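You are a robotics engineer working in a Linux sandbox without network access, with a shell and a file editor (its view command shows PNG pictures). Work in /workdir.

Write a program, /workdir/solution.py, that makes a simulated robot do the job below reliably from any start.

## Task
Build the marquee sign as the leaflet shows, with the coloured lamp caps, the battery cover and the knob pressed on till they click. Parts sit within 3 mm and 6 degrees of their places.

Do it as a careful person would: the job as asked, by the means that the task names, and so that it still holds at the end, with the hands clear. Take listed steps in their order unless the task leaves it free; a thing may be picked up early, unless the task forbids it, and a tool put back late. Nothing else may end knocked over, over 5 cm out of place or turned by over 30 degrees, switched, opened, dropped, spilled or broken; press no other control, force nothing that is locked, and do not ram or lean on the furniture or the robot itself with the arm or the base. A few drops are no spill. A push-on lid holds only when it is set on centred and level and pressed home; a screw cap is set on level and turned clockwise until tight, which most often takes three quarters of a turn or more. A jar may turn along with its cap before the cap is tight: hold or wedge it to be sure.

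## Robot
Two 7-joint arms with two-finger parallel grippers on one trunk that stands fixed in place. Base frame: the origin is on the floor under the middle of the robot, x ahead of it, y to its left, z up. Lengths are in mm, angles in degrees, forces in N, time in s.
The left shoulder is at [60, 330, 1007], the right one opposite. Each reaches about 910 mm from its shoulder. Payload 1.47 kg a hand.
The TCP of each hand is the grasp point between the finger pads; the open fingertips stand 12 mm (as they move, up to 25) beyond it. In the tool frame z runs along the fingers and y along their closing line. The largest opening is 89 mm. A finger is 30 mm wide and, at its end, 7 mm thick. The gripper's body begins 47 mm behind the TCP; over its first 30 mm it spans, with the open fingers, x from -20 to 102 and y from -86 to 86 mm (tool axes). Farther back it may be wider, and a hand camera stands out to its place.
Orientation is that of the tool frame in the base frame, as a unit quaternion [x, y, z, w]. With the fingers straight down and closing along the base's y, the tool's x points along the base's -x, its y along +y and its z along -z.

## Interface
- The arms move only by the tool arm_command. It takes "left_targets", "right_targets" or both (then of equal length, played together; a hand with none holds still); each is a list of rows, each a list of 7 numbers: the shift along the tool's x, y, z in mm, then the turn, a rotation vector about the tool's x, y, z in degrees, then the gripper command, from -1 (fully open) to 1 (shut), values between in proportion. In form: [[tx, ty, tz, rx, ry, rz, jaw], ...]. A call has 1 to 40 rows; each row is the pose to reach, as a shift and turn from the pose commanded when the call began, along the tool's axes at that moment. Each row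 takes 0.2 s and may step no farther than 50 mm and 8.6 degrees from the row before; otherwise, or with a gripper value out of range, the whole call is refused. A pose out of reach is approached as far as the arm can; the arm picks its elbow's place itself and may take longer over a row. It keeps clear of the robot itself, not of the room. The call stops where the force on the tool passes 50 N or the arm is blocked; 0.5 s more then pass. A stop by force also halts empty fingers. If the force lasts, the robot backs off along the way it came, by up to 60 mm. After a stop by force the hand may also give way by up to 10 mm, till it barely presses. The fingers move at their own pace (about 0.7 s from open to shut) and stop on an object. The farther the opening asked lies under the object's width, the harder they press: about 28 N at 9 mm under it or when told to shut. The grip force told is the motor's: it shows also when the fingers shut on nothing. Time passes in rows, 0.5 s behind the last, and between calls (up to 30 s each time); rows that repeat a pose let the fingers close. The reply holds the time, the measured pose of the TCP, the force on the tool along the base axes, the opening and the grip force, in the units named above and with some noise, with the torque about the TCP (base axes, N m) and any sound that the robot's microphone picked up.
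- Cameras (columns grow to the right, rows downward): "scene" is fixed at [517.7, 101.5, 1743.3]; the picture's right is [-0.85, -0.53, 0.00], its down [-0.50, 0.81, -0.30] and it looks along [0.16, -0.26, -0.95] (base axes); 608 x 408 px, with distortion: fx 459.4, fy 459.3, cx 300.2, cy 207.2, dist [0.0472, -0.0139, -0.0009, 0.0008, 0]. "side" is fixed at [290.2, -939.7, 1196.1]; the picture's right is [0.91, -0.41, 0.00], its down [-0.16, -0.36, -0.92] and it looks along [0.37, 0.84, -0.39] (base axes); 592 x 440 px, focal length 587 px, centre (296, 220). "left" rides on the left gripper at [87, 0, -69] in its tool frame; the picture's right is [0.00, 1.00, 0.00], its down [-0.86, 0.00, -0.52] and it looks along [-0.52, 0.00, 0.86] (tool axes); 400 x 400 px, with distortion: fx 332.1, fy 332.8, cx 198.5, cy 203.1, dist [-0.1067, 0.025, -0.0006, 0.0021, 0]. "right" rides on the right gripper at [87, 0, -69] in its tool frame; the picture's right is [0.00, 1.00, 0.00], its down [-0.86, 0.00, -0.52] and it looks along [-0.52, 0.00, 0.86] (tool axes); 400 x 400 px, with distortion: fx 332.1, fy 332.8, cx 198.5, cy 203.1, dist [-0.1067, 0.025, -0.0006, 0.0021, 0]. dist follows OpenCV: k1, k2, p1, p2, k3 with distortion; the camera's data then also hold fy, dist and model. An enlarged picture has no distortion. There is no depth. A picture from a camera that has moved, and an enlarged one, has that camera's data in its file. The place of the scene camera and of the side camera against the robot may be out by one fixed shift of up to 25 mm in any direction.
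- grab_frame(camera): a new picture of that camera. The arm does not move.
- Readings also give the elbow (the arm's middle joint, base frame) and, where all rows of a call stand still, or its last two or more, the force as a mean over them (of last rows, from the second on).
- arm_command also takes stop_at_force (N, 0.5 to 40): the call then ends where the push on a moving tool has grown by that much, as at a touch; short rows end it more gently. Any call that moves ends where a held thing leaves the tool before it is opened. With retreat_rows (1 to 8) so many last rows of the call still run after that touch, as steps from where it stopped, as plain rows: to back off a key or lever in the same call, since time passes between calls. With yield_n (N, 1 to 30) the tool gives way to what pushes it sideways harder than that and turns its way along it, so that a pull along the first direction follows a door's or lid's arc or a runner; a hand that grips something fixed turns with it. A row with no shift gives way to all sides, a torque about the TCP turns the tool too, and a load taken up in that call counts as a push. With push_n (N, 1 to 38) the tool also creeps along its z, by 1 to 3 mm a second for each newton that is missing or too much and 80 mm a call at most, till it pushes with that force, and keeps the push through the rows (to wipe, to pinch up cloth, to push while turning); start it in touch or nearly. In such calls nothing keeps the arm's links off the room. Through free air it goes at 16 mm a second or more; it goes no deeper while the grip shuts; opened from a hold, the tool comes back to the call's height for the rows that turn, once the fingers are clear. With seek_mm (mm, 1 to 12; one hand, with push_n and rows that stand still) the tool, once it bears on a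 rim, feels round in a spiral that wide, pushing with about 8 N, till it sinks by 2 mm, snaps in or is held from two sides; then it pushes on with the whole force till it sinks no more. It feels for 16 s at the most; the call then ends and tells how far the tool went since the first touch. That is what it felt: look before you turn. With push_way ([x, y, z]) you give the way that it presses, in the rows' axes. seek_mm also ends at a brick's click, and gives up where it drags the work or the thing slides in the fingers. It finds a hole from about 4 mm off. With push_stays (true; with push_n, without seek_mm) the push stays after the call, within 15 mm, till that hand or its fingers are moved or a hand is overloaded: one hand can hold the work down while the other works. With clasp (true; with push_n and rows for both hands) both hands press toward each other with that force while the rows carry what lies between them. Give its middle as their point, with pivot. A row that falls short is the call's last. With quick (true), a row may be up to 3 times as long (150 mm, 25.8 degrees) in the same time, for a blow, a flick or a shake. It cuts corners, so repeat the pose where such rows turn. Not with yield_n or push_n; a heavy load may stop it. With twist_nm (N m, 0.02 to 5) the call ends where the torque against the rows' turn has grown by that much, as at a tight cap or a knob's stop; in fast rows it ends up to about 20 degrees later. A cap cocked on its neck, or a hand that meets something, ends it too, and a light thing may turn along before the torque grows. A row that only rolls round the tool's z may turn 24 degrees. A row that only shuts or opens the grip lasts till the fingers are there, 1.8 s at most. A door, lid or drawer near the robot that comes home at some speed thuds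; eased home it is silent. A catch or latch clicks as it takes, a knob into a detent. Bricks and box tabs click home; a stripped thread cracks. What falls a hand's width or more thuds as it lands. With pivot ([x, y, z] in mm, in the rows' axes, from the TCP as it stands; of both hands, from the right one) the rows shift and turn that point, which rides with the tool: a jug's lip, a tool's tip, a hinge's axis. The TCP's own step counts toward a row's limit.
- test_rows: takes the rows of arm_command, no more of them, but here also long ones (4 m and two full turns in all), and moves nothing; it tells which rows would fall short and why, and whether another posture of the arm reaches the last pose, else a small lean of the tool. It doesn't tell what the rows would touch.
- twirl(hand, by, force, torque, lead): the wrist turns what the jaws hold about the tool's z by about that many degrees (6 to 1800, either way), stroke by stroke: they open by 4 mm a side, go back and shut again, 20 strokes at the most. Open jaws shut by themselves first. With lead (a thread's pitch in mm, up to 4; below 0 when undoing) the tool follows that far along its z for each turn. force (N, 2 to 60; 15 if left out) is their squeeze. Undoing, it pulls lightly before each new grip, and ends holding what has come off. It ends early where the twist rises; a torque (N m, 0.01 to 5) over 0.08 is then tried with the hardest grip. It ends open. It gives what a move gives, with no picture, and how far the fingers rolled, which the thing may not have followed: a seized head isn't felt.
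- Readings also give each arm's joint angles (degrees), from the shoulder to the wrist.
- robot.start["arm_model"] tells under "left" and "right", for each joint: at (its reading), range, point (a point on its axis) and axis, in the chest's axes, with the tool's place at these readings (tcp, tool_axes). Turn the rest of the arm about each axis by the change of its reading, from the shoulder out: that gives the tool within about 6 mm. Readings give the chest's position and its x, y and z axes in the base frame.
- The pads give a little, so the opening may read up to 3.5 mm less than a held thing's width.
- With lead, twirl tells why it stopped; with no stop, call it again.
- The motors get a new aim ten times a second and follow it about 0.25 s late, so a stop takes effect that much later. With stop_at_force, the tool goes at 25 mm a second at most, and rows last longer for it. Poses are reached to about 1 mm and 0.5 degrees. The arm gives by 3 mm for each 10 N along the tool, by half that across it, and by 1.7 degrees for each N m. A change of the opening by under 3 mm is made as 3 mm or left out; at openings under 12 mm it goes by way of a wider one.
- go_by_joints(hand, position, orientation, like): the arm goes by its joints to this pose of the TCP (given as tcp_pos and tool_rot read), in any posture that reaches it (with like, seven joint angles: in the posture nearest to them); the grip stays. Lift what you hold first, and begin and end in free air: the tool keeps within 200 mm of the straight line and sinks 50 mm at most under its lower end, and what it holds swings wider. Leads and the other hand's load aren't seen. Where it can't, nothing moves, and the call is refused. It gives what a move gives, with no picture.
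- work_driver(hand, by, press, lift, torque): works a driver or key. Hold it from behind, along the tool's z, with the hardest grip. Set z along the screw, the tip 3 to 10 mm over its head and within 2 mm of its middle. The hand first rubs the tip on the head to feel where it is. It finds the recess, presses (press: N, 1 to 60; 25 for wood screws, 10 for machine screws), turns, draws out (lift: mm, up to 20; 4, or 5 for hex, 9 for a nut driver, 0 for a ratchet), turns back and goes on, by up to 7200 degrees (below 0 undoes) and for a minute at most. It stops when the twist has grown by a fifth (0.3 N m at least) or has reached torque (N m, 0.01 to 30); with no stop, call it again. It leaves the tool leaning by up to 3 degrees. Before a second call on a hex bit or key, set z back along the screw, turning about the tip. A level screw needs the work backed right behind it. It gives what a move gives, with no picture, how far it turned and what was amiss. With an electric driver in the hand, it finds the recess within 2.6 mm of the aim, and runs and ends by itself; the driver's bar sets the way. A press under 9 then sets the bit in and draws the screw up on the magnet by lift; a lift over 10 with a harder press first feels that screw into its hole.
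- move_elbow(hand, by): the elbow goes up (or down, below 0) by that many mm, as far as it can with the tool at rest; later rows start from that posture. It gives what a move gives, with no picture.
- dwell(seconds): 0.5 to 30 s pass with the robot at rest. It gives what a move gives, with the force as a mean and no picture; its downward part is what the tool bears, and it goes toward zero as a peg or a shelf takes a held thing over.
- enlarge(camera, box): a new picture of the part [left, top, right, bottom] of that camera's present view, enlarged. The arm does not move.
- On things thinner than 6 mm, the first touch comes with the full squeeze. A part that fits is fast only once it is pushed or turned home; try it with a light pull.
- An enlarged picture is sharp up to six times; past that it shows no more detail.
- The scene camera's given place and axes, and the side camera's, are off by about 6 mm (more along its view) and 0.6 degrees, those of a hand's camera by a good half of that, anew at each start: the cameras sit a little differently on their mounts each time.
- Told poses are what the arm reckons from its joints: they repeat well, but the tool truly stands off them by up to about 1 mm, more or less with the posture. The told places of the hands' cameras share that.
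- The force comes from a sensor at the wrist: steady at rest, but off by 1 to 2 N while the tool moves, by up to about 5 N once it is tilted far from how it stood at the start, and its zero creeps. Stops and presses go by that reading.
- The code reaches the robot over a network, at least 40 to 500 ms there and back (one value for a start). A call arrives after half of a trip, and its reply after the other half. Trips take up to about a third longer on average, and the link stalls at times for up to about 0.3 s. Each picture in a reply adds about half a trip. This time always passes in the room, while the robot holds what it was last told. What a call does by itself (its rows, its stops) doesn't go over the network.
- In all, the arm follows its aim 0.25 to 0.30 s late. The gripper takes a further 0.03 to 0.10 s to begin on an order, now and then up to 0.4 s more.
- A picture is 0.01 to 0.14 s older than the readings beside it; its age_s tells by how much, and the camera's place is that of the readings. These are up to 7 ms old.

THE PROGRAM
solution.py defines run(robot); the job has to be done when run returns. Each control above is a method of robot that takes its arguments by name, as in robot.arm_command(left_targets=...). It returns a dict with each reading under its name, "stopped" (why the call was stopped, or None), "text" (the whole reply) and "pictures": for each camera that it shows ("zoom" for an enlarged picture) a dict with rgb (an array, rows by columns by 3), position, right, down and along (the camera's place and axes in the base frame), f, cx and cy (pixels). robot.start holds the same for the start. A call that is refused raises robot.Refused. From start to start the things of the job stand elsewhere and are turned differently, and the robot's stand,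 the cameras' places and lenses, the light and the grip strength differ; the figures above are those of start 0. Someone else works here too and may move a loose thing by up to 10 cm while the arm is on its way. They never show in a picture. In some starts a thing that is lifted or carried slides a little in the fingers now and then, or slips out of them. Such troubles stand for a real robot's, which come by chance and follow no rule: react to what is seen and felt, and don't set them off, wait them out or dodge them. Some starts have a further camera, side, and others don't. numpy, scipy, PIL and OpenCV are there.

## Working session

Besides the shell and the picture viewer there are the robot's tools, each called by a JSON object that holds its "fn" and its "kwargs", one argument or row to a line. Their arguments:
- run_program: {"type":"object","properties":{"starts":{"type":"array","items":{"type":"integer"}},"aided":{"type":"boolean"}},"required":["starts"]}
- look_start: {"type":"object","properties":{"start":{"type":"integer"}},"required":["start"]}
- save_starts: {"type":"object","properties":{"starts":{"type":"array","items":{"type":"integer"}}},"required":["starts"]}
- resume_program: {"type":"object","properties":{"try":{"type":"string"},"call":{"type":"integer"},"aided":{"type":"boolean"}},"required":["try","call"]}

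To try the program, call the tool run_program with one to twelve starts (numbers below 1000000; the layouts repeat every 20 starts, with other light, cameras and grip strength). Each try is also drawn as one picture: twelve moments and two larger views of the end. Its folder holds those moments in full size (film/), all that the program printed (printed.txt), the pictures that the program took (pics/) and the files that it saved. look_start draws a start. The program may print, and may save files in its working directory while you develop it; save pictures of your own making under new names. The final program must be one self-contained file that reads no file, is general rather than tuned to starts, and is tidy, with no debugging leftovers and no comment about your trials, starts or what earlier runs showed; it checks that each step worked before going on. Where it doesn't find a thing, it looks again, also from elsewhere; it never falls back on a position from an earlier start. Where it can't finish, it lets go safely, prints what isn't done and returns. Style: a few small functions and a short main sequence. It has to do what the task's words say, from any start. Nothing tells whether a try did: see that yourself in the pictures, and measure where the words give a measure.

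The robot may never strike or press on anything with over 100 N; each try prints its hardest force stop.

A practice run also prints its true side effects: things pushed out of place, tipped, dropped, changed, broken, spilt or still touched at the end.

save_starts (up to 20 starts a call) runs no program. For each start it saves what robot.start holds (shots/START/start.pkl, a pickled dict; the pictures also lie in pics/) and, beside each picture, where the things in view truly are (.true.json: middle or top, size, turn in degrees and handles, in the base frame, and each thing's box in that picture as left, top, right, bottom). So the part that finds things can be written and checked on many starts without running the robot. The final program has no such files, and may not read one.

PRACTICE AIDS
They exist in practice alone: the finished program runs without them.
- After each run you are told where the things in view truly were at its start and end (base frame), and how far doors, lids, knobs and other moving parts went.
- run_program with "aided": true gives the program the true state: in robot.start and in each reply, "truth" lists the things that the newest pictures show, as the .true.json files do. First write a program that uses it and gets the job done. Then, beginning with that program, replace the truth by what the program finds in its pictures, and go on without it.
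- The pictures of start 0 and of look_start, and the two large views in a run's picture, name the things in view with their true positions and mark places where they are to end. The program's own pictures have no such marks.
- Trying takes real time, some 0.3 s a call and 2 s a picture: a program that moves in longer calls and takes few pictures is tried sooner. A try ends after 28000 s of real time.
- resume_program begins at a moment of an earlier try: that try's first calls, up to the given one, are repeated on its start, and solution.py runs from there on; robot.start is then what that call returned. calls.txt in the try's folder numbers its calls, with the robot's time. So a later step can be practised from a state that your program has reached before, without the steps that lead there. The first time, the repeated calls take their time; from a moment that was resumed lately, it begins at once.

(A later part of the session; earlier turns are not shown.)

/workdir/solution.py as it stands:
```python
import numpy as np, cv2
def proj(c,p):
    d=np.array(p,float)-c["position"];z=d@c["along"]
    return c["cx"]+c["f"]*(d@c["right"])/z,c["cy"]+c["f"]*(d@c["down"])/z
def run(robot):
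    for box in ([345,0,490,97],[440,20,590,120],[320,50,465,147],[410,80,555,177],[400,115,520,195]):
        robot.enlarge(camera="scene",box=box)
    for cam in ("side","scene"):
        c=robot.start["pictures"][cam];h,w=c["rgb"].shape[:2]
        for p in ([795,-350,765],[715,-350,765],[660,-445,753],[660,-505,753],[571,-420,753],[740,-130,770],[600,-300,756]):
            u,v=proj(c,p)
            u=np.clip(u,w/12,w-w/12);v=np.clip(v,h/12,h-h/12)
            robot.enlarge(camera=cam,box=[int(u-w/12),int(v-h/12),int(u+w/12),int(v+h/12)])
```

{"fn": "run_program", "kwargs": {
  "starts": [5],
  "aided": true
}}

```text
start 5: the program ran to its end; ended at 5 s after 19 calls; force stops 0; side effects: none; picture: runs/003_start5/film.png
truly, at the start (base frame, mm): walnut back board middle [763.0, -180.0, 766.0], turned -90.0 degrees; letter b middle [795.0, 119.0, 752.0], turned -90.0 degrees; letter a middle [627.0, 120.0, 752.0], turned -90.0 degrees; letter r middle [795.0, -484.0, 752.0], turned -90.0 degrees; battery pack middle [660.0, -445.0, 753.0], turned -90.0 degrees; yellow lamp cap middle [571.0, 0.0, 756.0], turned -90.0 degrees; yellow lamp cap middle [571.0, -300.0, 756.0], turned -90.0 degrees; yellow lamp cap middle [627.0, -210.0, 756.0], turned -90.0 degrees; yellow lamp cap middle [571.0, -120.0, 756.0], turned -90.0 degrees; yellow lamp cap middle [627.0, -30.0, 756.0], turned -90.0 degrees; green lamp cap middle [627.0, -330.0, 756.0], turned -90.0 degrees; green lamp cap middle [571.0, -240.0, 756.0], turned -90.0 degrees; green lamp cap middle [627.0, -150.0, 756.0], turned -90.0 degrees; green lamp cap middle [571.0, -60.0, 756.0], turned -90.0 degrees; blue lamp cap middle [571.0, -360.0, 756.0], turned -90.0 degrees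; blue lamp cap middle [627.0, -270.0, 756.0], turned -90.0 degrees
truly, at the end (base frame, mm): walnut back board middle [763.0, -180.0, 766.0], turned -90.0 degrees; letter b middle [795.0, 119.0, 752.0], turned -90.0 degrees; letter a middle [627.0, 120.0, 752.0], turned -90.0 degrees; letter r middle [795.0, -484.0, 752.0], turned -90.0 degrees; battery pack middle [660.0, -445.0, 753.0], turned -90.0 degrees; yellow lamp cap middle [571.0, 0.0, 756.0], turned -90.0 degrees; yellow lamp cap middle [571.0, -300.0, 756.0], turned -90.0 degrees; yellow lamp cap middle [627.0, -210.0, 756.0], turned -90.0 degrees; yellow lamp cap middle [571.0, -120.0, 756.0], turned -90.0 degrees; yellow lamp cap middle [627.0, -30.0, 756.0], turned -90.0 degrees; green lamp cap middle [627.0, -330.0, 756.0], turned -90.0 degrees; green lamp cap middle [571.0, -240.0, 756.0], turned -90.0 degrees; green lamp cap middle [627.0, -150.0, 756.0], turned -90.0 degrees; green lamp cap middle [571.0, -60.0, 756.0], turned -90.0 degrees; blue lamp cap middle [571.0, -360.0, 756.0], turned -90.0 degrees; blue lamp cap middle [627.0, -270.0, 756.0], turned -90.0 degrees
```

```bash
cd /workdir; cat > tile.py <<'EOF'
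import sys,cv2,numpy as np
def tile(files,cols,out,w=None):
    ims=[cv2.imread(f) if isinstance(f,str) else f for f in files]
    h0,w0=ims[0].shape[:2]
    w=w or w0;h=int(h0*w/w0)
    ims=[cv2.resize(i,(w,h),interpolation=cv2.INTER_AREA) for i in ims]
    while len(ims)%cols: ims.append(np.zeros_like(ims[0]))
    cv2.imwrite(out,np.vstack([np.hstack(ims[i:i+cols]) for i in range(0,len(ims),cols)]),[1,92])
if __name__=="__main__":
    tile(sys.argv[4:],int(sys.argv[2]),sys.argv[1],int(sys.argv[3]))
EOF
python3 tile.py v/a.jpg 3 520 runs/003_start5/pics/00[1-5]_zoom.png; python3 tile.py v/b.jpg 4 400 runs/003_start5/pics/00[6-9]_zoom.png runs/003_start5/pics/01[0-7]_zoom.png
```

```text
(no output)
```

View /workdir/v/a.jpg

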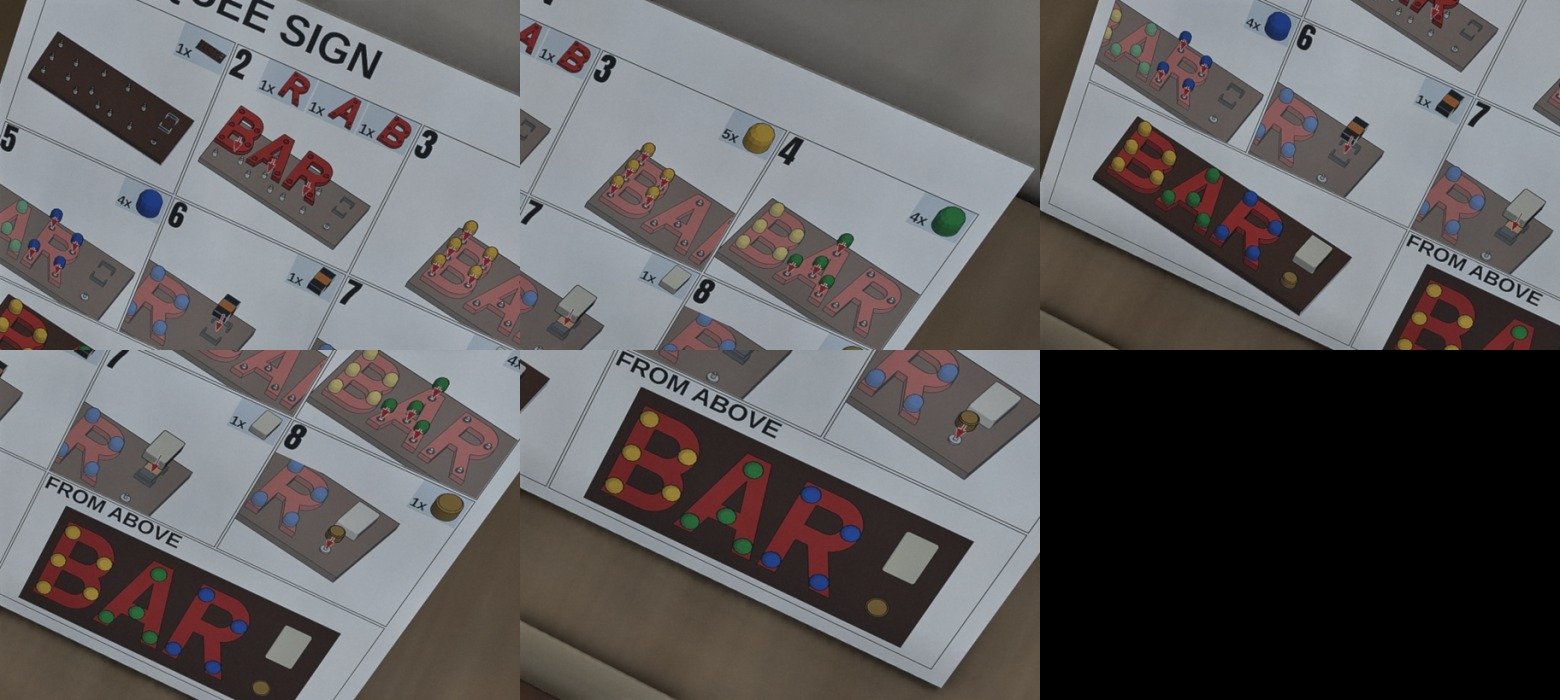

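View /workdir/v/b.jpg

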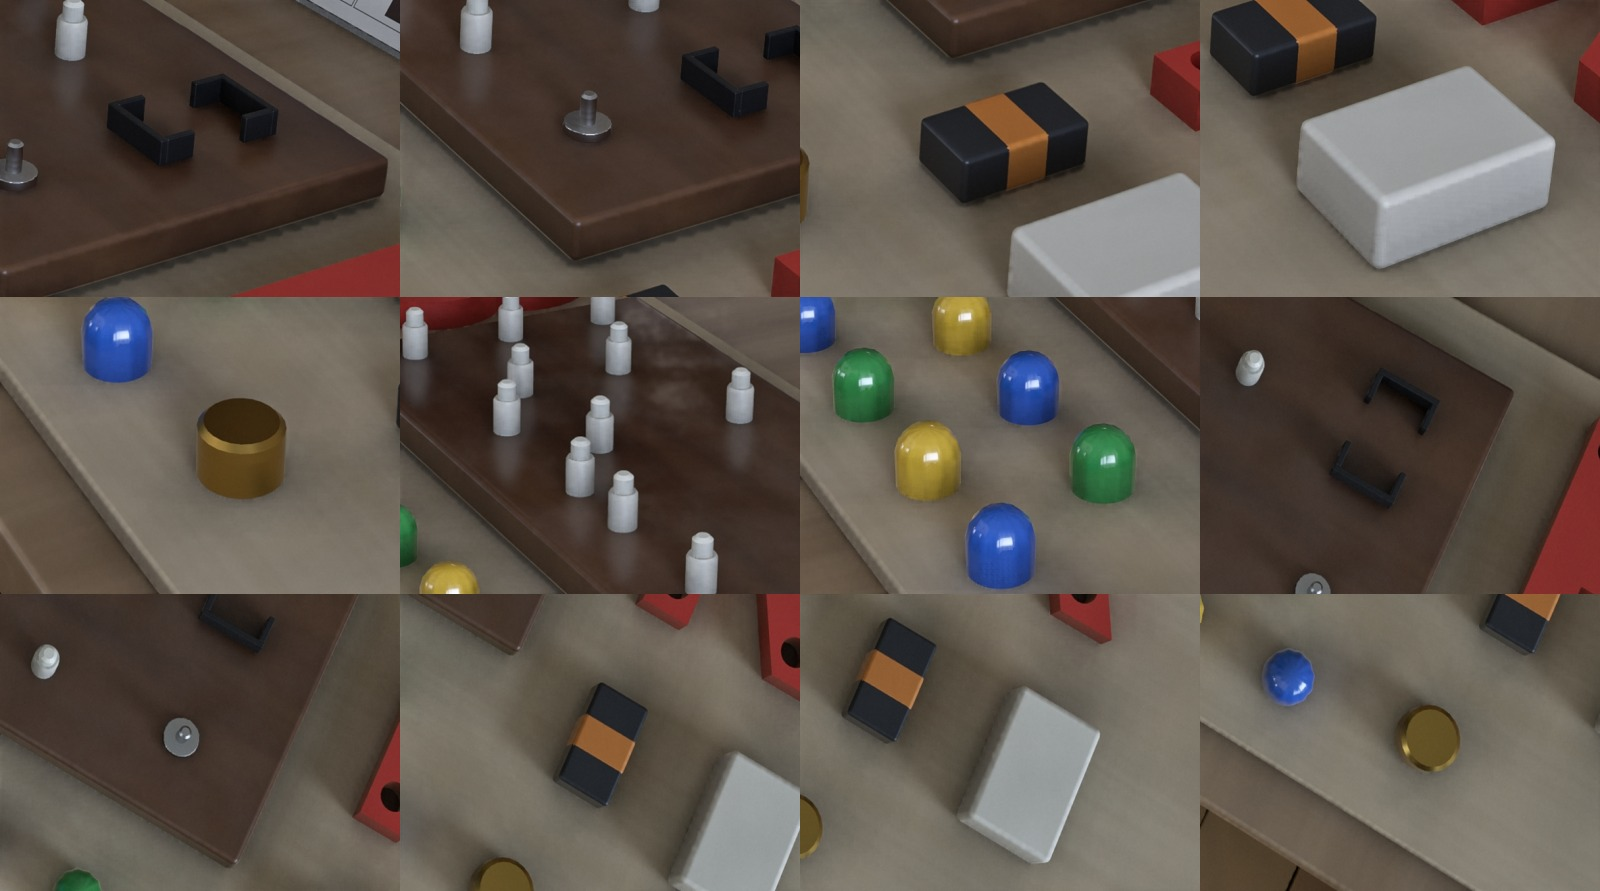

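```bash
cd /workdir; cat > kin.py <<'EOF'
import numpy as np, pickle
from scipy.spatial.transform import Rotation as Rot
from scipy.optimize import least_squares
S=pickle.load(open('/workdir/shots/0/start.pkl','rb'))
def fk(hand,q,all_=False):
    m=S['arm_model'][hand];R=np.eye(3);t=np.zeros(3);pts=[]
    for a,p,ax,qq in zip(m['at'],m['point'],m['axis'],q):
        ax=np.array(ax)/np.linalg.norm(ax);p=np.array(p)
        pts.append(R@p+t+S['chest position'])
        r=Rot.from_rotvec(ax*np.radians(qq-a)).as_matrix()
        t=t+R@(p-r@p);R=R@r
    P=R@m['tcp']+t+S['chest position'];O=R@np.array(m['tool_axes']).T
    return (P,O,pts) if all_ else (P,O)
def tool(az,lean,spin=0):
    # camera on the far/upper side
    return (Rot.from_euler('z',az,degrees=True)*Rot.from_euler('y',-lean,degrees=True)*Rot.from_euler('x',180,degrees=True)*Rot.from_euler('z',spin,degrees=True)).as_matrix()
def ik(hand,P,O,q0):
    m=S['arm_model'][hand];lo,hi=np.array(m['range']).T
    def f(q):
        p,o=fk(hand,q);return np.r_[p-P,5*Rot.from_matrix(o.T@O).as_rotvec(degrees=True),0.002*(q-q0)]
    r=least_squares(f,np.clip(q0,lo+3,hi-3),bounds=(lo+2,hi-2))
    return r.x,np.linalg.norm(r.fun[:6])
if __name__=='__main__':
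    np.set_printoptions(precision=0,suppress=True,linewidth=150)
    for hand,P in (('left',[815,5,800]),('right',[815,5,800]),('left',[795,119,770]),('left',[763,-25,790]),('right',[763,-130,790]),('right',[627,120,770]),('right',[815,-130,800]),('right',[815,-215,800]),('right',[795,-484,770]),('right',[795,-350,790])):
        sh=np.array([60,330 if hand=='left' else -330]);rad=np.degrees(np.arctan2(P[1]-sh[1],P[0]-sh[0]))
        q0=np.array(S['arm_model'][hand]['at']);q0[6]+=180
        for az in (rad,0):
            o=f'{hand} {P} az {az:.0f}: '
            for lean in (10,20,25,30,35,40,45,50):
                q,e=ik(hand,np.array(P,float),tool(az,lean),q0)
                o+=f' {lean}:'+(f'e{e:.0f}' if e>.5 else f'q4={q[3]:.0f}')
            print(o,q)
EOF
python3 kin.py
```

```text
left [815, 5, 800] az -23:  10:e44 20:e14 25:q4=24 30:q4=48 35:q4=57 40:q4=63 45:q4=68 50:q4=70 [ 22.  64.   0.  70. -13.  -5.  12.]
left [815, 5, 800] az 0:  10:e46 20:e19 25:e7 30:q4=39 35:q4=50 40:q4=58 45:q4=62 50:q4=66 [ 44.  69. -33.  66.  -9.   7.  51.]
right [815, 5, 800] az 24:  10:e47 20:e17 25:e3 30:q4=45 35:q4=55 40:q4=61 45:q4=65 50:q4=67 [ 20.  65.   2.  67. -25.  -3.  22.]
right [815, 5, 800] az 0:  10:e50 20:e23 25:e10 30:q4=31 35:q4=47 40:q4=55 45:q4=60 50:q4=63 [ 42.  69. -30.  63. -17.   9.  57.]
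left [795, 119, 770] az -16:  10:q4=32 20:q4=63 25:q4=71 30:q4=77 35:q4=81 40:q4=85 45:q4=87 50:q4=89 [ 18.  58.  -5.  89. -12. -17.  14.]
left [795, 119, 770] az 0:  10:q4=27 20:q4=61 25:q4=69 30:q4=75 35:q4=80 40:q4=83 45:q4=86 50:q4=88 [ 40.  63. -29.  88.   6. -11.  30.]
left [763, -25, 790] az -27:  10:e16 20:q4=49 25:q4=60 30:q4=68 35:q4=74 40:q4=78 45:q4=81 50:q4=83 [ 27.  59.  -3.  83. -13. -12.  14.]
left [763, -25, 790] az 0:  10:e20 20:q4=41 25:q4=54 30:q4=62 35:q4=68 40:q4=72 45:q4=76 50:q4=79 [ 56.  67. -40.  79.  -3.   3.  53.]
right [763, -130, 790] az 16:  10:q4=57 20:q4=73 25:q4=78 30:q4=83 35:q4=87 40:q4=90 45:q4=92 50:q4=94 [ 140.  -93. -100.   94. -136.   46.   59.]
right [763, -130, 790] az 0:  10:q4=56 20:q4=72 25:q4=77 30:q4=82 35:q4=86 40:q4=90 45:q4=93 50:q4=95 [ 145.  -86. -103.   95. -138.   58.   81.]
right [627, 120, 770] az 38:  10:q4=65 20:q4=81 25:q4=86 30:q4=91 35:q4=94 40:q4=96 45:q4=97 50:q4=99 [ 49.  55. -20.  99. -27. -25.  36.]
right [627, 120, 770] az 0:  10:q4=60 20:q4=74 25:q4=79 30:q4=83 35:q4=86 40:q4=88 45:q4=90 50:q4=92 [ 79.  64. -47.  92. -20.   7.  83.]
right [815, -130, 800] az 15:  10:e21 20:q4=49 25:q4=59 30:q4=65 35:q4=70 40:q4=74 45:q4=77 50:q4=79 [ 148.  -93. -100.   79. -129.   42.   53.]
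right [815, -130, 800] az 0:  10:e23 20:q4=47 25:q4=57 30:q4=64 35:q4=69 40:q4=74 45:q4=77 50:q4=80 [ 152.  -88. -103.   80. -134.   53.   74.]
right [815, -215, 800] az 9:  10:q4=33 20:q4=64 25:q4=72 30:q4=72 35:q4=77 40:q4=80 45:q4=83 50:q4=85 [ 138.  -92. -100.   85. -131.   43.   56.]
right [815, -215, 800] az 0:  10:q4=32 20:q4=64 25:q4=72 30:q4=78 35:q4=83 40:q4=86 45:q4=88 50:q4=90 [ 24.  56. -24.  90. -22. -14.  43.]
right [795, -484, 770] az -12:  10:q4=48 20:q4=70 25:q4=77 30:q4=82 35:q4=86 40:q4=89 45:q4=89 50:q4=90 [ -4.  58. -18.  90. -33. -21.  42.]
right [795, -484, 770] az 0:  10:q4=47 20:q4=69 25:q4=76 30:q4=81 35:q4=85 40:q4=88 45:q4=88 50:q4=85 [-24.  59.   4.  85. -53. -18.  34.]
right [795, -350, 790] az -2:  10:q4=59 20:q4=76 25:q4=83 30:q4=88 35:q4=92 40:q4=94 45:q4=95 50:q4=96 [  8.  53. -20.  96. -33. -22.  41.]
right [795, -350, 790] az 0:  10:q4=59 20:q4=76 25:q4=83 30:q4=88 35:q4=92 40:q4=94 45:q4=95 50:q4=96 [  6.  53. -18.  96. -35. -23.  41.]
```

```bash
cd /workdir; cat > base.py <<'EOF'
import numpy as np, cv2, pickle
from scipy.spatial.transform import Rotation as Rot

def tool(az,lean):
    return Rot.from_euler('ZYX',[az,-lean,180],degrees=True)

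class Arm:
    def __init__(s,robot,hand):
        s.robot,s.hand,s.jaw=robot,hand,-1.0
        s.read(robot.start)
    def read(s,r):
        h=s.hand;s.r=r
        s.p=np.array(r[h+"_tcp_pos"]);s.R=Rot.from_quat(r[h+"_tool_rot"]);s.F=np.array(r[h+"_contact_force"]);s.w=r[h+"_grip_width"];s.q=r[h+"_joint angles"]
        return r
    def go(s,p=None,R=None,width=None,step=40,hold=0,**kw):
        p=s.p if p is None else np.array(p,float);R=s.R if R is None else R
        if width is not None: s.jaw=float(np.clip(1-2*width/89,-1,1))
        d=s.R.inv().apply(p-s.p);rv=(s.R.inv()*R).as_rotvec(degrees=True)
        n=int(max(np.linalg.norm(d)/step,np.linalg.norm(rv)/7,0))+1
        rows=[[float(x) for x in np.r_[d*k/n,rv*k/n,s.jaw]] for k in list(range(1,n+1))+[n]*hold]
        r=s.read(s.robot.arm_command(**{s.hand+"_targets":rows},**kw))
        print(s.hand,"go",np.round(p,1),"err",np.round(s.p-p,1),np.round((R.inv()*s.R).as_rotvec(degrees=True),2),"F",s.F,"w",s.w,"q",np.round(s.q).astype(int),r["stopped"],r["t"])
        return r
    def joints(s,p,R,like):
        r=s.read(s.robot.go_by_joints(hand=s.hand,position=[float(x) for x in p],orientation=[float(x) for x in R.as_quat()],like=like))
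        print(s.hand,"joints",s.p,s.q,r["stopped"])
        return r
EOF
cat base.py - > solution.py <<'EOF'
LOG=[]
def snap(a,box=None):
    r=a.robot.grab_frame(camera=a.hand) if box is None else a.robot.enlarge(camera=a.hand,box=box)
    c=list(r["pictures"].values())[0]
    LOG.append(dict(c,hand=a.hand,p=a.p,quat=a.R.as_quat(),w=a.w))
    return r
def run(robot):
    L,R=Arm(robot,"left"),Arm(robot,"right")
    r=L.joints([600,330,950],tool(0,31),[0,30,0,110,0,10,0])
    print(r["text"],r.keys())
    R.joints([600,-330,950],tool(0,31),[0,30,0,110,0,10,0])
    r=R.go([720,-330,950],tool(0,31))
    print(r["text"],r.keys(),list(r["pictures"]))
    r=snap(R);print(r["text"],r.keys())
    for p,az in (([740,-200,950],0),([740,-60,900],20),([740,-30,830],20),([740,-130,830],15),([740,-230,830],10),([780,-350,830],0),([720,-350,830],-30),([780,-480,850],-10),([640,-480,830],0),([571,-390,830],0),([571,-390,830],60),([600,-200,950],30),([600,-100,830],30),([620,100,860],35)):
        R.go(p,tool(az,31));snap(R)
    R.go([600,-100,830],tool(20,31))
    for w in (60,40,24,10,0):
        R.go(width=w,hold=2);snap(R)
    R.go(width=24,hold=2)
    snap(R,[100,200,300,400])
    pickle.dump(LOG,open("log.pkl","wb"))
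EOF
```

```text
(no output)
```

{"fn": "run_program", "kwargs": {
  "starts": [0],
  "aided": true
}}

```text
start 0: the program ran to its end; ended at 47 s after 45 calls; force stops 0; side effects: none; picture: runs/004_start0/film.png
truly, at the start (base frame, mm): walnut back board middle [763.0, -180.0, 766.0], turned -90.0 degrees; letter b middle [795.0, 119.0, 752.0], turned -90.0 degrees; letter a middle [627.0, 120.0, 752.0], turned -90.0 degrees; letter r middle [795.0, -484.0, 752.0], turned -90.0 degrees; battery pack middle [660.0, -445.0, 753.0], turned -90.0 degrees; yellow lamp cap middle [571.0, 0.0, 756.0], turned -90.0 degrees; yellow lamp cap middle [571.0, -300.0, 756.0], turned -90.0 degrees; yellow lamp cap middle [627.0, -210.0, 756.0], turned -90.0 degrees; yellow lamp cap middle [571.0, -120.0, 756.0], turned -90.0 degrees; yellow lamp cap middle [627.0, -30.0, 756.0], turned -90.0 degrees; green lamp cap middle [627.0, -330.0, 756.0], turned -90.0 degrees; green lamp cap middle [571.0, -240.0, 756.0], turned -90.0 degrees; green lamp cap middle [627.0, -150.0, 756.0], turned -90.0 degrees; green lamp cap middle [571.0, -60.0, 756.0], turned -90.0 degrees; blue lamp cap middle [571.0, -360.0, 756.0], turned -90.0 degrees; blue lamp cap middle [627.0, -270.0, 756.0], turned -90.0 degrees
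truly, at the end (base frame, mm): walnut back board middle [763.0, -180.0, 766.0], turned -90.0 degrees; letter b middle [795.0, 119.0, 752.0], turned -90.0 degrees; letter a middle [627.0, 120.0, 752.0], turned -90.0 degrees; letter r middle [795.0, -484.0, 752.0], turned -90.0 degrees; battery pack middle [660.0, -445.0, 753.0], turned -90.0 degrees; yellow lamp cap middle [571.0, 0.0, 756.0], turned -90.0 degrees; yellow lamp cap middle [571.0, -300.0, 756.0], turned -90.0 degrees; yellow lamp cap middle [627.0, -210.0, 756.0], turned -90.0 degrees; yellow lamp cap middle [571.0, -120.0, 756.0], turned -90.0 degrees; yellow lamp cap middle [627.0, -30.0, 756.0], turned -90.0 degrees; green lamp cap middle [627.0, -330.0, 756.0], turned -90.0 degrees; green lamp cap middle [571.0, -240.0, 756.0], turned -90.0 degrees; green lamp cap middle [627.0, -150.0, 756.0], turned -90.0 degrees; green lamp cap middle [571.0, -60.0, 756.0], turned -90.0 degrees; blue lamp cap middle [571.0, -360.0, 756.0], turned -90.0 degrees; blue lamp cap middle [627.0, -270.0, 756.0], turned -90.0 degrees
0. 830.] err [ 0.2  0.2 -0.4] [0.12 0.13 0.19] F [ 0.3 -0.3 -0.4] w 88.8 q [ 22  46   2  87 -10  17  12] None 12.9
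right go [ 740. -130.  830.] err [0.3 1.2 0.3] [ 0.32  0.17 -0.31] F [ 0.  -0.5 -0.4] w 88.8 q [13 40  3 97 -8 12  7] None 15.0
right go [ 740. -230.  830.] err [0.  1.7 0.7] [-0.2  -0.03  0.18] F [ 0.  -0.1 -0.1] w 88.8 q [  4  36   4 104  -6  10   3] None 17.0
right go [ 780. -350.  830.] err [-0.3 -1.6 -0.3] [-0.05 -0.15 -0.25] F [ 0.2 -0.4 -0.5] w 88.8 q [-5 41  4 94 -4 14  0] None 19.3
right go [ 720. -350.  830.] err [ 0.3 -0.6  0.3] [-0.04  0.09  0.31] F [ 0.5 -0.1  0. ] w 88.8 q [ 27  36 -29 107  -5  14  42] None 21.1
right go [ 780. -480.  850.] err [ 0.4  1.3 -1.3] [ 0.11 -0.04  0.15] F [ 0.1 -0.4 -0.3] w 88.8 q [-13  42   2  89   0  18  -2] None 23.4
right go [ 640. -480.  830.] err [ 0.8 -1.5  1.4] [-0.16  0.1  -0.28] F [ 0.2 -0.2 -0.5] w 88.8 q [-38  25  23 125   5   2 -24] None 25.7
right go [ 571. -390.  830.] err [-0.8 -0.8 -0.2] [ 0.08 -0.15  0.14] F [ 0.  -0.3 -0.5] w 88.8 q [-31  13  25 144   9  -6 -17] None 26.9
right go [ 571. -390.  830.] err [0.  0.5 0.3] [ 0.11 -0.13  0.04] F [ 0.  -0.3 -0.4] w 88.8 q [-81  41  68 126 -14  31 -70] None 29.4
right go [ 600. -200.  950.] err [-1.1 -0.8 -0.5] [ 0.27 -0.09 -0.1 ] F [ 0.1 -0.1 -0.3] w 88.8 q [-67   9  80 130   4  19 -24] None 32.2
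right go [ 600. -100.  830.] err [ 1.1 -0.4  1. ] [-0.36  0.25  0.07] F [-0.1 -0.3 -0.4] w 88.8 q [ -1  24  20 127 -31   0  16] None 33.6
right go [620. 100. 860.] err [-1.1  0.4  0.7] [ 0.13 -0.08 -0.1 ] F [ 0.2 -0.2 -0.5] w 88.8 q [ 22  37  16  97 -29  18  23] None 36.3
right go [ 600. -100.  830.] err [ 0.4 -0.5 -1. ] [ 0.06 -0.01  0.06] F [ 0.3 -0.9 -0.9] w 88.8 q [ 16  22   3 126 -33   0  31] None 38.3
right go [ 600.4 -100.5  829. ] err [-0.2  0.6  0.4] [ 0.13 -0.09  0.04] F [ 0.3 -0.3 -0.5] w 60.0 q [ 16  22   3 126 -32   1  31] None 39.9
right go [600.2 -99.9 829.4] err [0. 0. 0.] [0. 0. 0.] F [ 0.3 -0.3 -0.6] w 40.0 q [ 16  22   3 126 -32   1  31] None 41.4
right go [600.2 -99.9 829.4] err [0. 0. 0.] [0. 0. 0.] F [ 0.2 -0.3 -0.6] w 24.0 q [ 16  22   3 126 -32   1  31] None 42.9
right go [600.2 -99.9 829.4] err [0. 0. 0.] [0. 0. 0.] F [ 0.3 -0.3 -0.5] w 10.0 q [ 16  22   3 126 -32   1  31] None 44.3
right go [600.2 -99.9 829.4] err [0. 0. 0.] [0. 0. 0.] F [ 0.3 -0.3 -0.6] w 0.0 q [ 16  22   3 126 -32   1  31] None 45.8
right go [600.2 -99.9 829.4] err [0. 0. 0.] [0. 0. 0.] F [ 0.2 -0.4 -0.5] w 24.0 q [ 16  22   3 126 -32   1  31] None 47.2
```

```bash
cd /workdir; grep -vE "^(left|right)_|^chest" runs/004_start0/printed.txt | head -16 | cut -c1-420; ls runs/004_start0/pics/*.png | xargs -n1 basename | tr '\n' ' '; python3 -c "
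import pickle,tile
L=pickle.load(open('runs/004_start0/log.pkl','rb'))
tile.tile([L[i]['rgb'][...,::-1] for i in (1,3,6,8,9,10,12,14,15,17,19,20)],4,'v/a.jpg')
"
```

```text
left joints [599.9 330.3 949.5] [6.3, -1.3, -6.4, 134.7, 0.3, 15.6, -0.4] None
t: 3.8
right joints [ 600.1 -330.3  949.9] [1.4, -1.3, -1.5, 134.7, -0.6, 15.6, 0.4] None
right go [ 720. -330.  950.] err [ 0.1 -0.3  0.3] [ 0.08 -0.15  0.14] F [ 0.  -0.7  0. ] w 88.8 q [  1  20  -1 107   1  22  -1] None 8.4
t: 8.4
right joints allow a turn about the tool's z of: [210.0, -210.0]
taken dict_keys(['stopped', 'text', 'taken', 'truth', 'pictures'])
right go [ 740. -200.  950.] err [-0.6  1.6  0.6] [0.11 0.1  0.03] F [ 0.1 -0.1 -0.3] w 88.8 q [16 26 -5 98 -9 26 19] None 10.1
right go [740. -60. 900.] err [-0.2 -0.9 -0.3] [-0.24 -0.07 -0.14] F [-0.1 -0.2 -0.6] w 88.8 q [18 37  4 89 -8 23  7] None 11.7
right go [740. -30. 830.] err [ 0.2  0.2 -0.4] [0.12 0.13 0.19] F [ 0.3 -0.3 -0.4] w 88.8 q [ 22  46   2  87 -10  17  12] None 12.9
right go [ 740. -130.  830.] err [0.3 1.2 0.3] [ 0.32  0.17 -0.31] F [ 0.  -0.5 -0.4] w 88.8 q [13 40  3 97 -8 12  7] None 15.0
right go [ 740. -230.  830.] err [0.  1.7 0.7] [-0.2  -0.03  0.18] F [ 0.  -0.1 -0.1] w 88.8 q [  4  36   4 104  -6  10   3] None 17.0
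right go [ 780. -350.  830.] err [-0.3 -1.6 -0.3] [-0.05 -0.15 -0.25] F [ 0.2 -0.4 -0.5] w 88.8 q [-5 41  4 94 -4 14  0] None 19.3
right go [ 720. -350.  830.] err [ 0.3 -0.6  0.3] [-0.04  0.09  0.31] F [ 0.5 -0.1  0. ] w 88.8 q [ 27  36 -29 107  -5  14  42] None 21.1
right go [ 780. -480.  850.] err [ 0.4  1.3 -1.3] [ 0.11 -0.04  0.15] F [ 0.1 -0.4 -0.3] w 88.8 q [-13  42   2  89   0  18  -2] None 23.4
right go [ 640. -480.  830.] err [ 0.8 -1.5  1.4] [-0.16  0.1  -0.28] F [ 0.2 -0.2 -0.5] w 88.8 q [-38  25  23 125   5   2 -24] None 25.7
000_left.png 000_right.png 000_scene.png 000_side.png 005_right.png 007_right.png 009_right.png 012_right.png 014_right.png 016_right.png 019_right.png 021_right.png 023_right.png 026_right.png 028_right.png 030_right.png 033_right.png 035_right.png 037_right.png 041_right.png 043_right.png 045_right.png 048_right.png 050_right.png 052_zoom.png 
```

View /workdir/v/a.jpg

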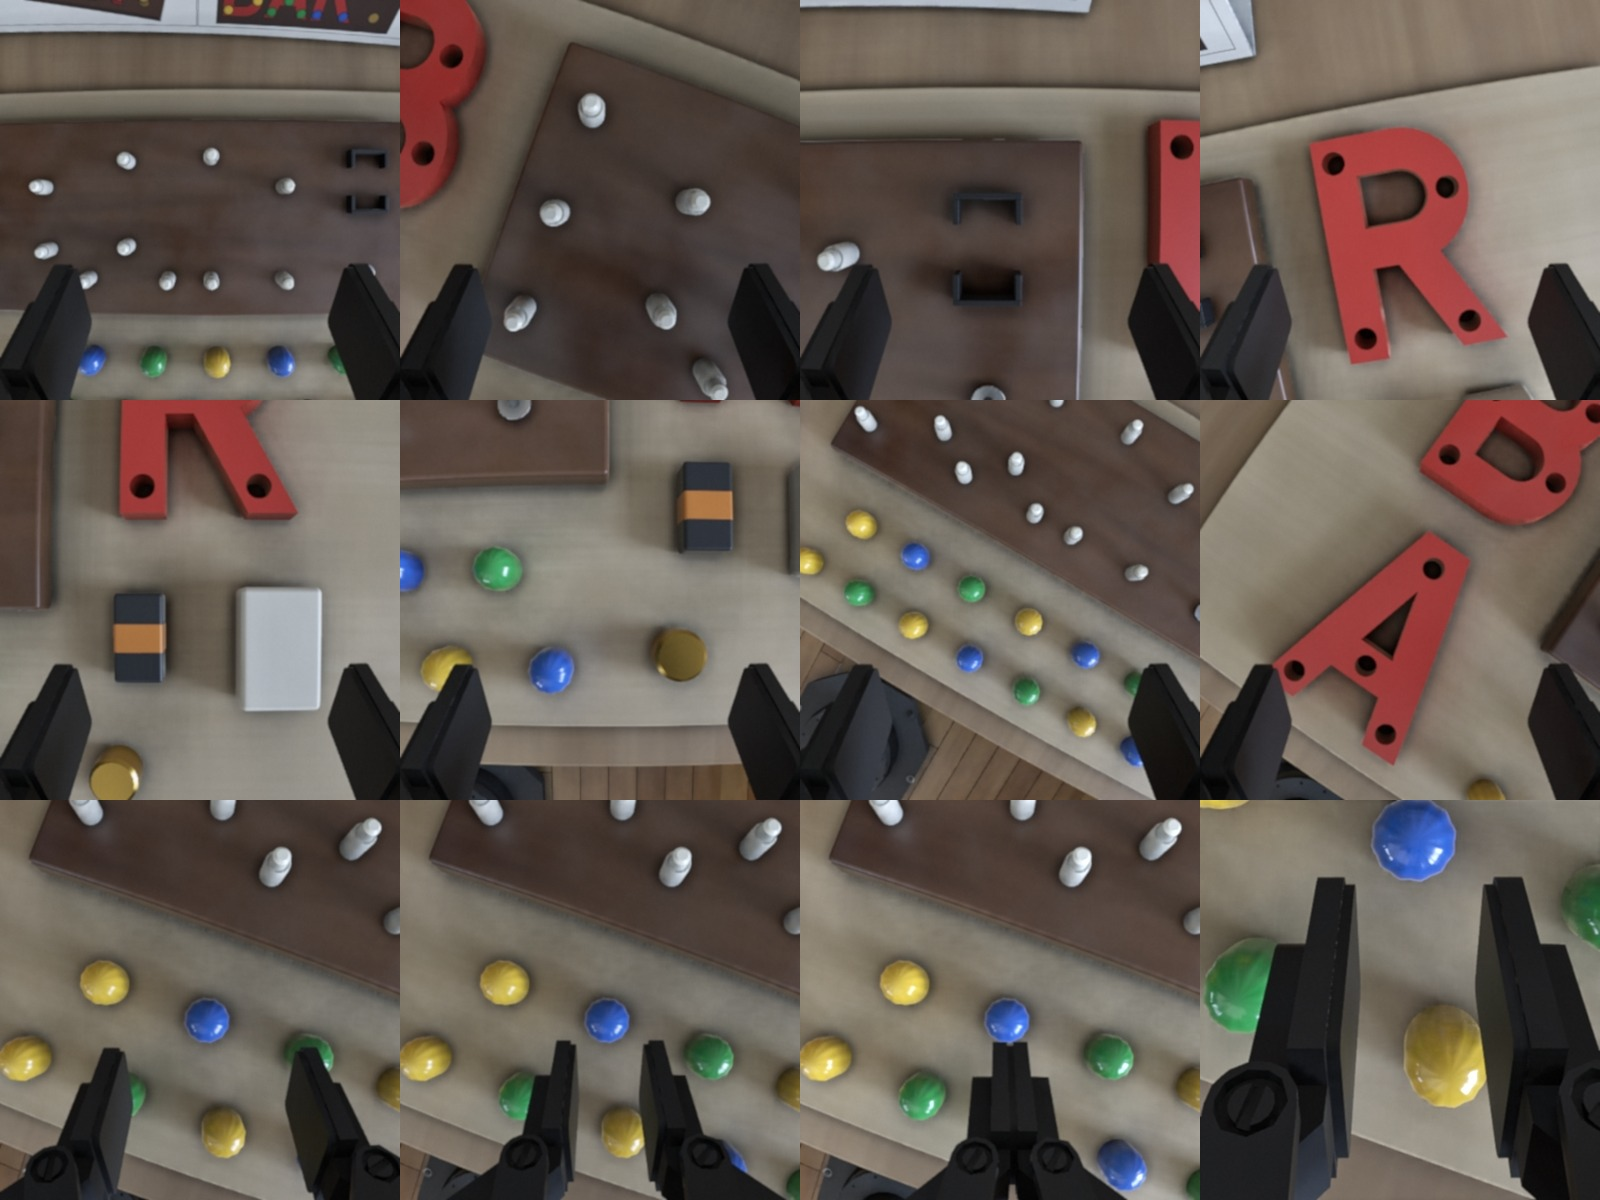

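```bash
cd /workdir; sed -n 8,14p runs/004_start0/calls.txt | cut -c1-160; cat base.py - > solution.py <<'EOF'
LOG=[]
def snap(a,box=None):
    r=a.robot.grab_frame(camera=a.hand) if box is None else a.robot.enlarge(camera=a.hand,box=box)
    c=list(r["pictures"].values())[0]
    LOG.append(dict(c,hand=a.hand,p=a.p,quat=a.R.as_quat(),w=a.w))
    return r
def run(robot):
    L,R=Arm(robot,"left"),Arm(robot,"right")
    L.joints([600,330,950],tool(0,31),[0,30,0,110,0,10,0])
    R.joints([600,-330,950],tool(0,31),[0,30,0,110,0,10,0])
    for p,az,ln in (([720,-80,960],-25,31),([740,-60,860],-25,31),([730,-40,850],5,31),([710,-40,850],-55,31),([700,-40,850],-25,15),([770,-60,850],-25,46),([755,119,840],0,31),([735,100,840],0,31),([587,120,840],0,31),([600,150,840],-20,31),([650,120,1050],0,31)):
        L.go(p,tool(az,ln));snap(L);snap(L,[50,50,350,350])
    L.go([550,400,950],tool(0,31))
    for p,az,ln in (([650,-400,1050],0,31),([650,-150,1050],0,31),([720,-180,980],0,31),([720,-130,850],15,31),([720,-230,850],10,31),([720,-230,850],50,31),([720,-200,850],-30,31),([690,-230,850],10,12),([770,-230,850],10,48),([720,-300,850],0,31),([755,-484,840],0,31),([735,-464,840],0,31),([620,-475,830],0,31),([530,-390,830],0,31)):
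        R.go(p,tool(az,ln));snap(R);snap(R,[50,50,350,350])
    for p in ([755,-350,810],[675,-350,810],[620,-445,800],[615,-520,810],[531,-425,790],[531,-360,800]):
        R.go(p,tool(0,31));snap(R,[100,100,300,300])
    try: snap(R,[0,0,400,400])
    except robot.Refused as e: print(e)
    pickle.dump(LOG,open("log.pkl","wb"))
    print("SMALL")
    R.go([570,-500,830]);
    for k in range(3): R.go([570,-500,800])
    for d in (.2,.2,.2,.2,-.2,-.2,-.2,-.2,-.5,-.5,1,1):
        R.go(R.p+[d,d,0])
    print("TOUCH")
    for w,ln in ((0,31),(24,31),(45,31),(60,31),(24,0),(24,45)):
        R.go([570,-500,785],tool(0,ln),width=w,hold=2)
        R.go([570,-500,755],step=1,stop_at_force=3)
        R.go([570,-500,785])
EOF
```

```text
8 11.7 s grab_frame
9 12.9 s arm_command
10 12.9 s grab_frame
11 15.0 s arm_command
12 15.0 s grab_frame
13 17.0 s arm_command
14 17.1 s grab_frame
```

{"fn": "run_program", "kwargs": {
  "starts": [0],
  "aided": true
}}

```text
start 0: the program ran to its end; ended at 121 s after 125 calls; force stops 0; side effects: none; picture: runs/005_start0/film.png
truly, at the start (base frame, mm): walnut back board middle [763.0, -180.0, 766.0], turned -90.0 degrees; letter b middle [795.0, 119.0, 752.0], turned -90.0 degrees; letter a middle [627.0, 120.0, 752.0], turned -90.0 degrees; letter r middle [795.0, -484.0, 752.0], turned -90.0 degrees; battery pack middle [660.0, -445.0, 753.0], turned -90.0 degrees; yellow lamp cap middle [571.0, 0.0, 756.0], turned -90.0 degrees; yellow lamp cap middle [571.0, -300.0, 756.0], turned -90.0 degrees; yellow lamp cap middle [627.0, -210.0, 756.0], turned -90.0 degrees; yellow lamp cap middle [571.0, -120.0, 756.0], turned -90.0 degrees; yellow lamp cap middle [627.0, -30.0, 756.0], turned -90.0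 degrees; green lamp cap middle [627.0, -330.0, 756.0], turned -90.0 degrees; green lamp cap middle [571.0, -240.0, 756.0], turned -90.0 degrees; green lamp cap middle [627.0, -150.0, 756.0], turned -90.0 degrees; green lamp cap middle [571.0, -60.0, 756.0], turned -90.0 degrees; blue lamp cap middle [571.0, -360.0, 756.0], turned -90.0 degrees; blue lamp cap middle [627.0, -270.0, 756.0], turned -90.0 degrees
truly, at the end (base frame, mm): walnut back board middle [763.0, -180.0, 766.0], turned -90.0 degrees; letter b middle [795.0, 119.0, 752.0], turned -90.0 degrees; letter a middle [627.0, 120.0, 752.0], turned -90.0 degrees; letter r middle [795.0, -484.0, 752.0], turned -90.0 degrees; battery pack middle [660.0, -445.0, 753.0], turned -90.0 degrees; yellow lamp cap middle [571.0, 0.0, 756.0], turned -90.0 degrees; yellow lamp cap middle [571.0, -300.0, 756.0], turned -90.0 degrees; yellow lamp cap middle [627.0, -210.0, 756.0], turned -90.0 degrees; yellow lamp cap middle [571.0, -120.0, 756.0], turned -90.0 degrees; yellow lamp cap middle [627.0, -30.0, 756.0], turned -90.0 degrees; green lamp cap middle [627.0, -330.0, 756.0], turned -90.0 degrees; green lamp cap middle [571.0, -240.0, 756.0], turned -90.0 degrees; green lamp cap middle [627.0, -150.0, 756.0], turned -90.0 degrees; green lamp cap middle [571.0, -60.0, 756.0], turned -90.0 degrees; blue lamp cap middle [571.0, -360.0, 756.0], turned -90.0 degrees; blue lamp cap middle [627.0, -270.0, 756.0], turned -90.0 degrees
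nged by as much as was asked; the commanded pose now lies on the row's line, as far along as the tool got 94.6
right go [ 570. -500.  785.] err [-0.5  0.4 -0.7] [0. 0. 0.] F [ 0.1 -0.4 -0.4] w 24.0 q [-53  27  35 136  20  -8 -45] None 95.4
right go [ 570. -500.  785.] err [ 0.9 -0.2  0.2] [0.22 0.21 0.06] F [ 0.  -0.5 -0.2] w 44.8 q [-54  27  36 136  20  -8 -45] None 96.6
right go [ 570. -500.  755.] err [ 0.  -0.4 16.9] [0. 0. 0.] F [ 0.1 -0.3  0.2] w 44.8 q [-54  29  36 136  19 -10 -46] stopped in row 16 (right hand): the force on the tool changed by as much as was asked; the commanded pose now lies on the row's line, as far along as the tool got 100.4
right go [ 570. -500.  785.] err [-0.7 -0.2 -0.2] [-0.03  0.    0.11] F [-0.1 -0.5  0.1] w 44.8 q [-54  27  36 137  20  -8 -45] None 101.2
right go [ 570. -500.  785.] err [0.8 1.1 0.8] [-0.41  0.1  -0.23] F [ 0.2 -0.3 -0.3] w 60.0 q [-52  26  35 136  20  -8 -45] None 102.4
right go [ 570. -500.  755.] err [ 0.6 -0.2 15.1] [ 0.11 -0.14  0.03] F [ 0.2 -0.3  0. ] w 60.0 q [-52  29  34 136  19 -10 -45] stopped in row 19 (right hand): the force on the tool changed by as much as was asked; the commanded pose now lies on the row's line, as far along as the tool got 106.7
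right go [ 570. -500.  785.] err [ 0.1  0.4 -0.3] [-0.11 -0.   -0.03] F [ 0.1 -0.5 -0.2] w 60.0 q [-52  27  35 137  20  -8 -45] None 107.5
right go [ 570. -500.  785.] err [ 0.2 -0.5  0.2] [ 0.34  0.11 -0.11] F [-0.2  0.   0. ] w 24.0 q [-17  27  -2 112   2  40 -20] None 109.5
right go [ 570. -500.  755.] err [ 0.4 -0.6 14.3] [0. 0. 0.] F [0.  0.  0.4] w 24.0 q [-17  29  -2 112   2  38 -20] stopped in row 19 (right hand): the force on the tool changed by as much as was asked; the commanded pose now lies on the row's line, as far along as the tool got 113.8
right go [ 570. -500.  785.] err [-1.   0.5  0.1] [0. 0. 0.] F [0.  0.  0.1] w 24.0 q [-17  27  -2 113   2  40 -20] None 114.7
right go [ 570. -500.  785.] err [ 0.3  0.3 -0.1] [-0.04 -0.08  0.11] F [ 0.4 -0.3 -0.2] w 24.0 q [-74  44  55 142  14 -30 -55] None 117.1
right go [ 570. -500.  755.] err [ 0.8  0.2 17.4] [ 0.11 -0.    0.04] F [ 0.4 -0.1 -0.1] w 24.0 q [-73  46  53 141  13 -31 -56] stopped in row 15 (right hand): the force on the tool changed by as much as was asked; the commanded pose now lies on the row's line, as far along as the tool got 120.6
right go [ 570. -500.  785.] err [-0.8 -0.7 -0.3] [-0.04  0.    0.11] F [ 0.4 -0.1 -0.4] w 24.0 q [-75  44  55 142  14 -30 -55] None 121.4
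```

```bash
cd /workdir; grep -B2 -A21 SMALL runs/005_start0/printed.txt | sed -E 's/ q \[.*//; s/right go//' | cut -c1-130; grep -vE "None [0-9.]+$" runs/005_start0/printed.txt | head -5 | cut -c1-250; python3 -c "
import pickle
L=pickle.load(open('runs/005_start0/log.pkl','rb'))
for i in (0,1,-2,-1): print({k:v for k,v in L[i].items() if k in('f','fy','cx','cy','dist')})
"
```

```text
 [ 531. -425.  790.] err [-0.9 -0.2  0.2] [ 0.14  0.43 -0.08] F [-0.1 -0.3  0. ] w 88.8
 [ 531. -360.  800.] err [-0.4 -0.2 -0.2] [-0.03 -0.15  0.11] F [ 0.3 -0.5 -0.1] w 88.8
SMALL
 [ 570. -500.  830.] err [ 1.6  0.  -0.6] [ 0.14 -0.   -0.08] F [ 0.1 -0.3 -0.2] w 88.8
 [ 570. -500.  800.] err [-0.4  0.8  0.7] [-0.05  0.11 -0.25] F [ 0.2 -0.5  0. ] w 88.8
 [ 570. -500.  800.] err [0.  0.  0.2] [-0.03 -0.11  0.11] F [ 0.1 -0.3 -0.1] w 88.8
 [ 570. -500.  800.] err [ 0.   0.  -0.8] [0. 0. 0.] F [-0.1 -0.3 -0.2] w 88.8
 [ 570.2 -499.8  799.2] err [-0.3 -0.2 -0.1] [0. 0. 0.] F [ 0.  -0.3 -0.1] w 88.8
 [ 570.1 -499.8  799.1] err [-0.2 -0.2  0.1] [0. 0. 0.] F [-0.1 -0.3 -0.2] w 88.8
 [ 570.1 -499.8  799.2] err [ 0.8  0.2 -0.1] [0. 0. 0.] F [ 0.  -0.5 -0.3] w 88.8
 [ 571.1 -499.4  799.1] err [-0.2 -0.2  0. ] [0. 0. 0.] F [ 0.  -0.4 -0.1] w 88.8
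 [ 570.7 -499.8  799.1] err [0.2 0.2 0. ] [0. 0. 0.] F [ 0.  -0.4 -0.4] w 88.8
 [ 570.7 -499.8  799.1] err [0.2 0.2 0. ] [0. 0. 0.] F [-0.1 -0.4 -0.2] w 88.8
 [ 570.7 -499.8  799.1] err [-0.6 -0.3  0. ] [0. 0. 0.] F [ 0.1 -0.4 -0.4] w 88.8
 [ 569.9 -500.3  799.1] err [0.1 0.2 0. ] [0. 0. 0.] F [ 0.  -0.4 -0.4] w 88.8
 [ 569.5 -500.6  799.1] err [-0.1 -0.1  0. ] [0. 0. 0.] F [ 0.  -0.3 -0.2] w 88.8
 [ 568.9 -501.2  799.1] err [0.5 0.6 0. ] [0. 0. 0.] F [-0.1 -0.3 -0.3] w 88.8
 [ 570.4 -499.6  799.1] err [-0.3 -0.1  0.1] [0. 0. 0.] F [-0.1 -0.3 -0.3] w 88.8
 [ 571.1 -498.7  799.2] err [-0.3 -0.8  1. ] [-0.03 -0.    0.11] F [-0.1 -0.4 -0.1] w 88.8
TOUCH
 [ 570. -500.  785.] err [ 0.3 -0.1  0. ] [ 0.   -0.15 -0.  ] F [ 0.  -0.3 -0.1] w 0.0
 [ 570. -500.  755.] err [ 0.3  0.6 17.5] [0. 0. 0.] F [ 0.1 -0.3 -0.1] w 0.0
 [ 570. -500.  785.] err [-0.2 -0.5  0.3] [0. 0. 0.] F [ 0.1 -0.5 -0.6] w 0.0
 [ 570. -500.  785.] err [ 0.2 -0.2  0.1] [ 0.   -0.15 -0.  ] F [ 0.  -0.3 -0.3] w 24.0
left joints [599.8 329.9 949.2] [6.3, -1.3, -6.3, 134.9, -0.6, 15.3, 0.7] None
right joints [ 600.  -330.5  949.6] [7.1, -1.3, -7.2, 134.7, -1.3, 15.7, 1.0] None
SMALL
TOUCH
right go [ 570. -500.  755.] err [ 0.3  0.6 17.5] [0. 0. 0.] F [ 0.1 -0.3 -0.1] w 0.0 q [-52  29  34 136  20 -10 -46] stopped in row 15 (right hand): the force on the tool changed by as much as was asked; the commanded pose now lies on the row's line
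{'f': 332.1, 'cx': 198.5, 'cy': 203.1, 'fy': 332.8, 'dist': array([-0.1067,  0.025 , -0.0006,  0.0021,  0.    ])}
{'f': 424.0, 'cx': 198.7, 'cy': 203.9}
{'f': 651.3, 'cx': 197.4, 'cy': 206.0}
{'f': 307.9, 'cx': 199.6, 'cy': 202.9}
```

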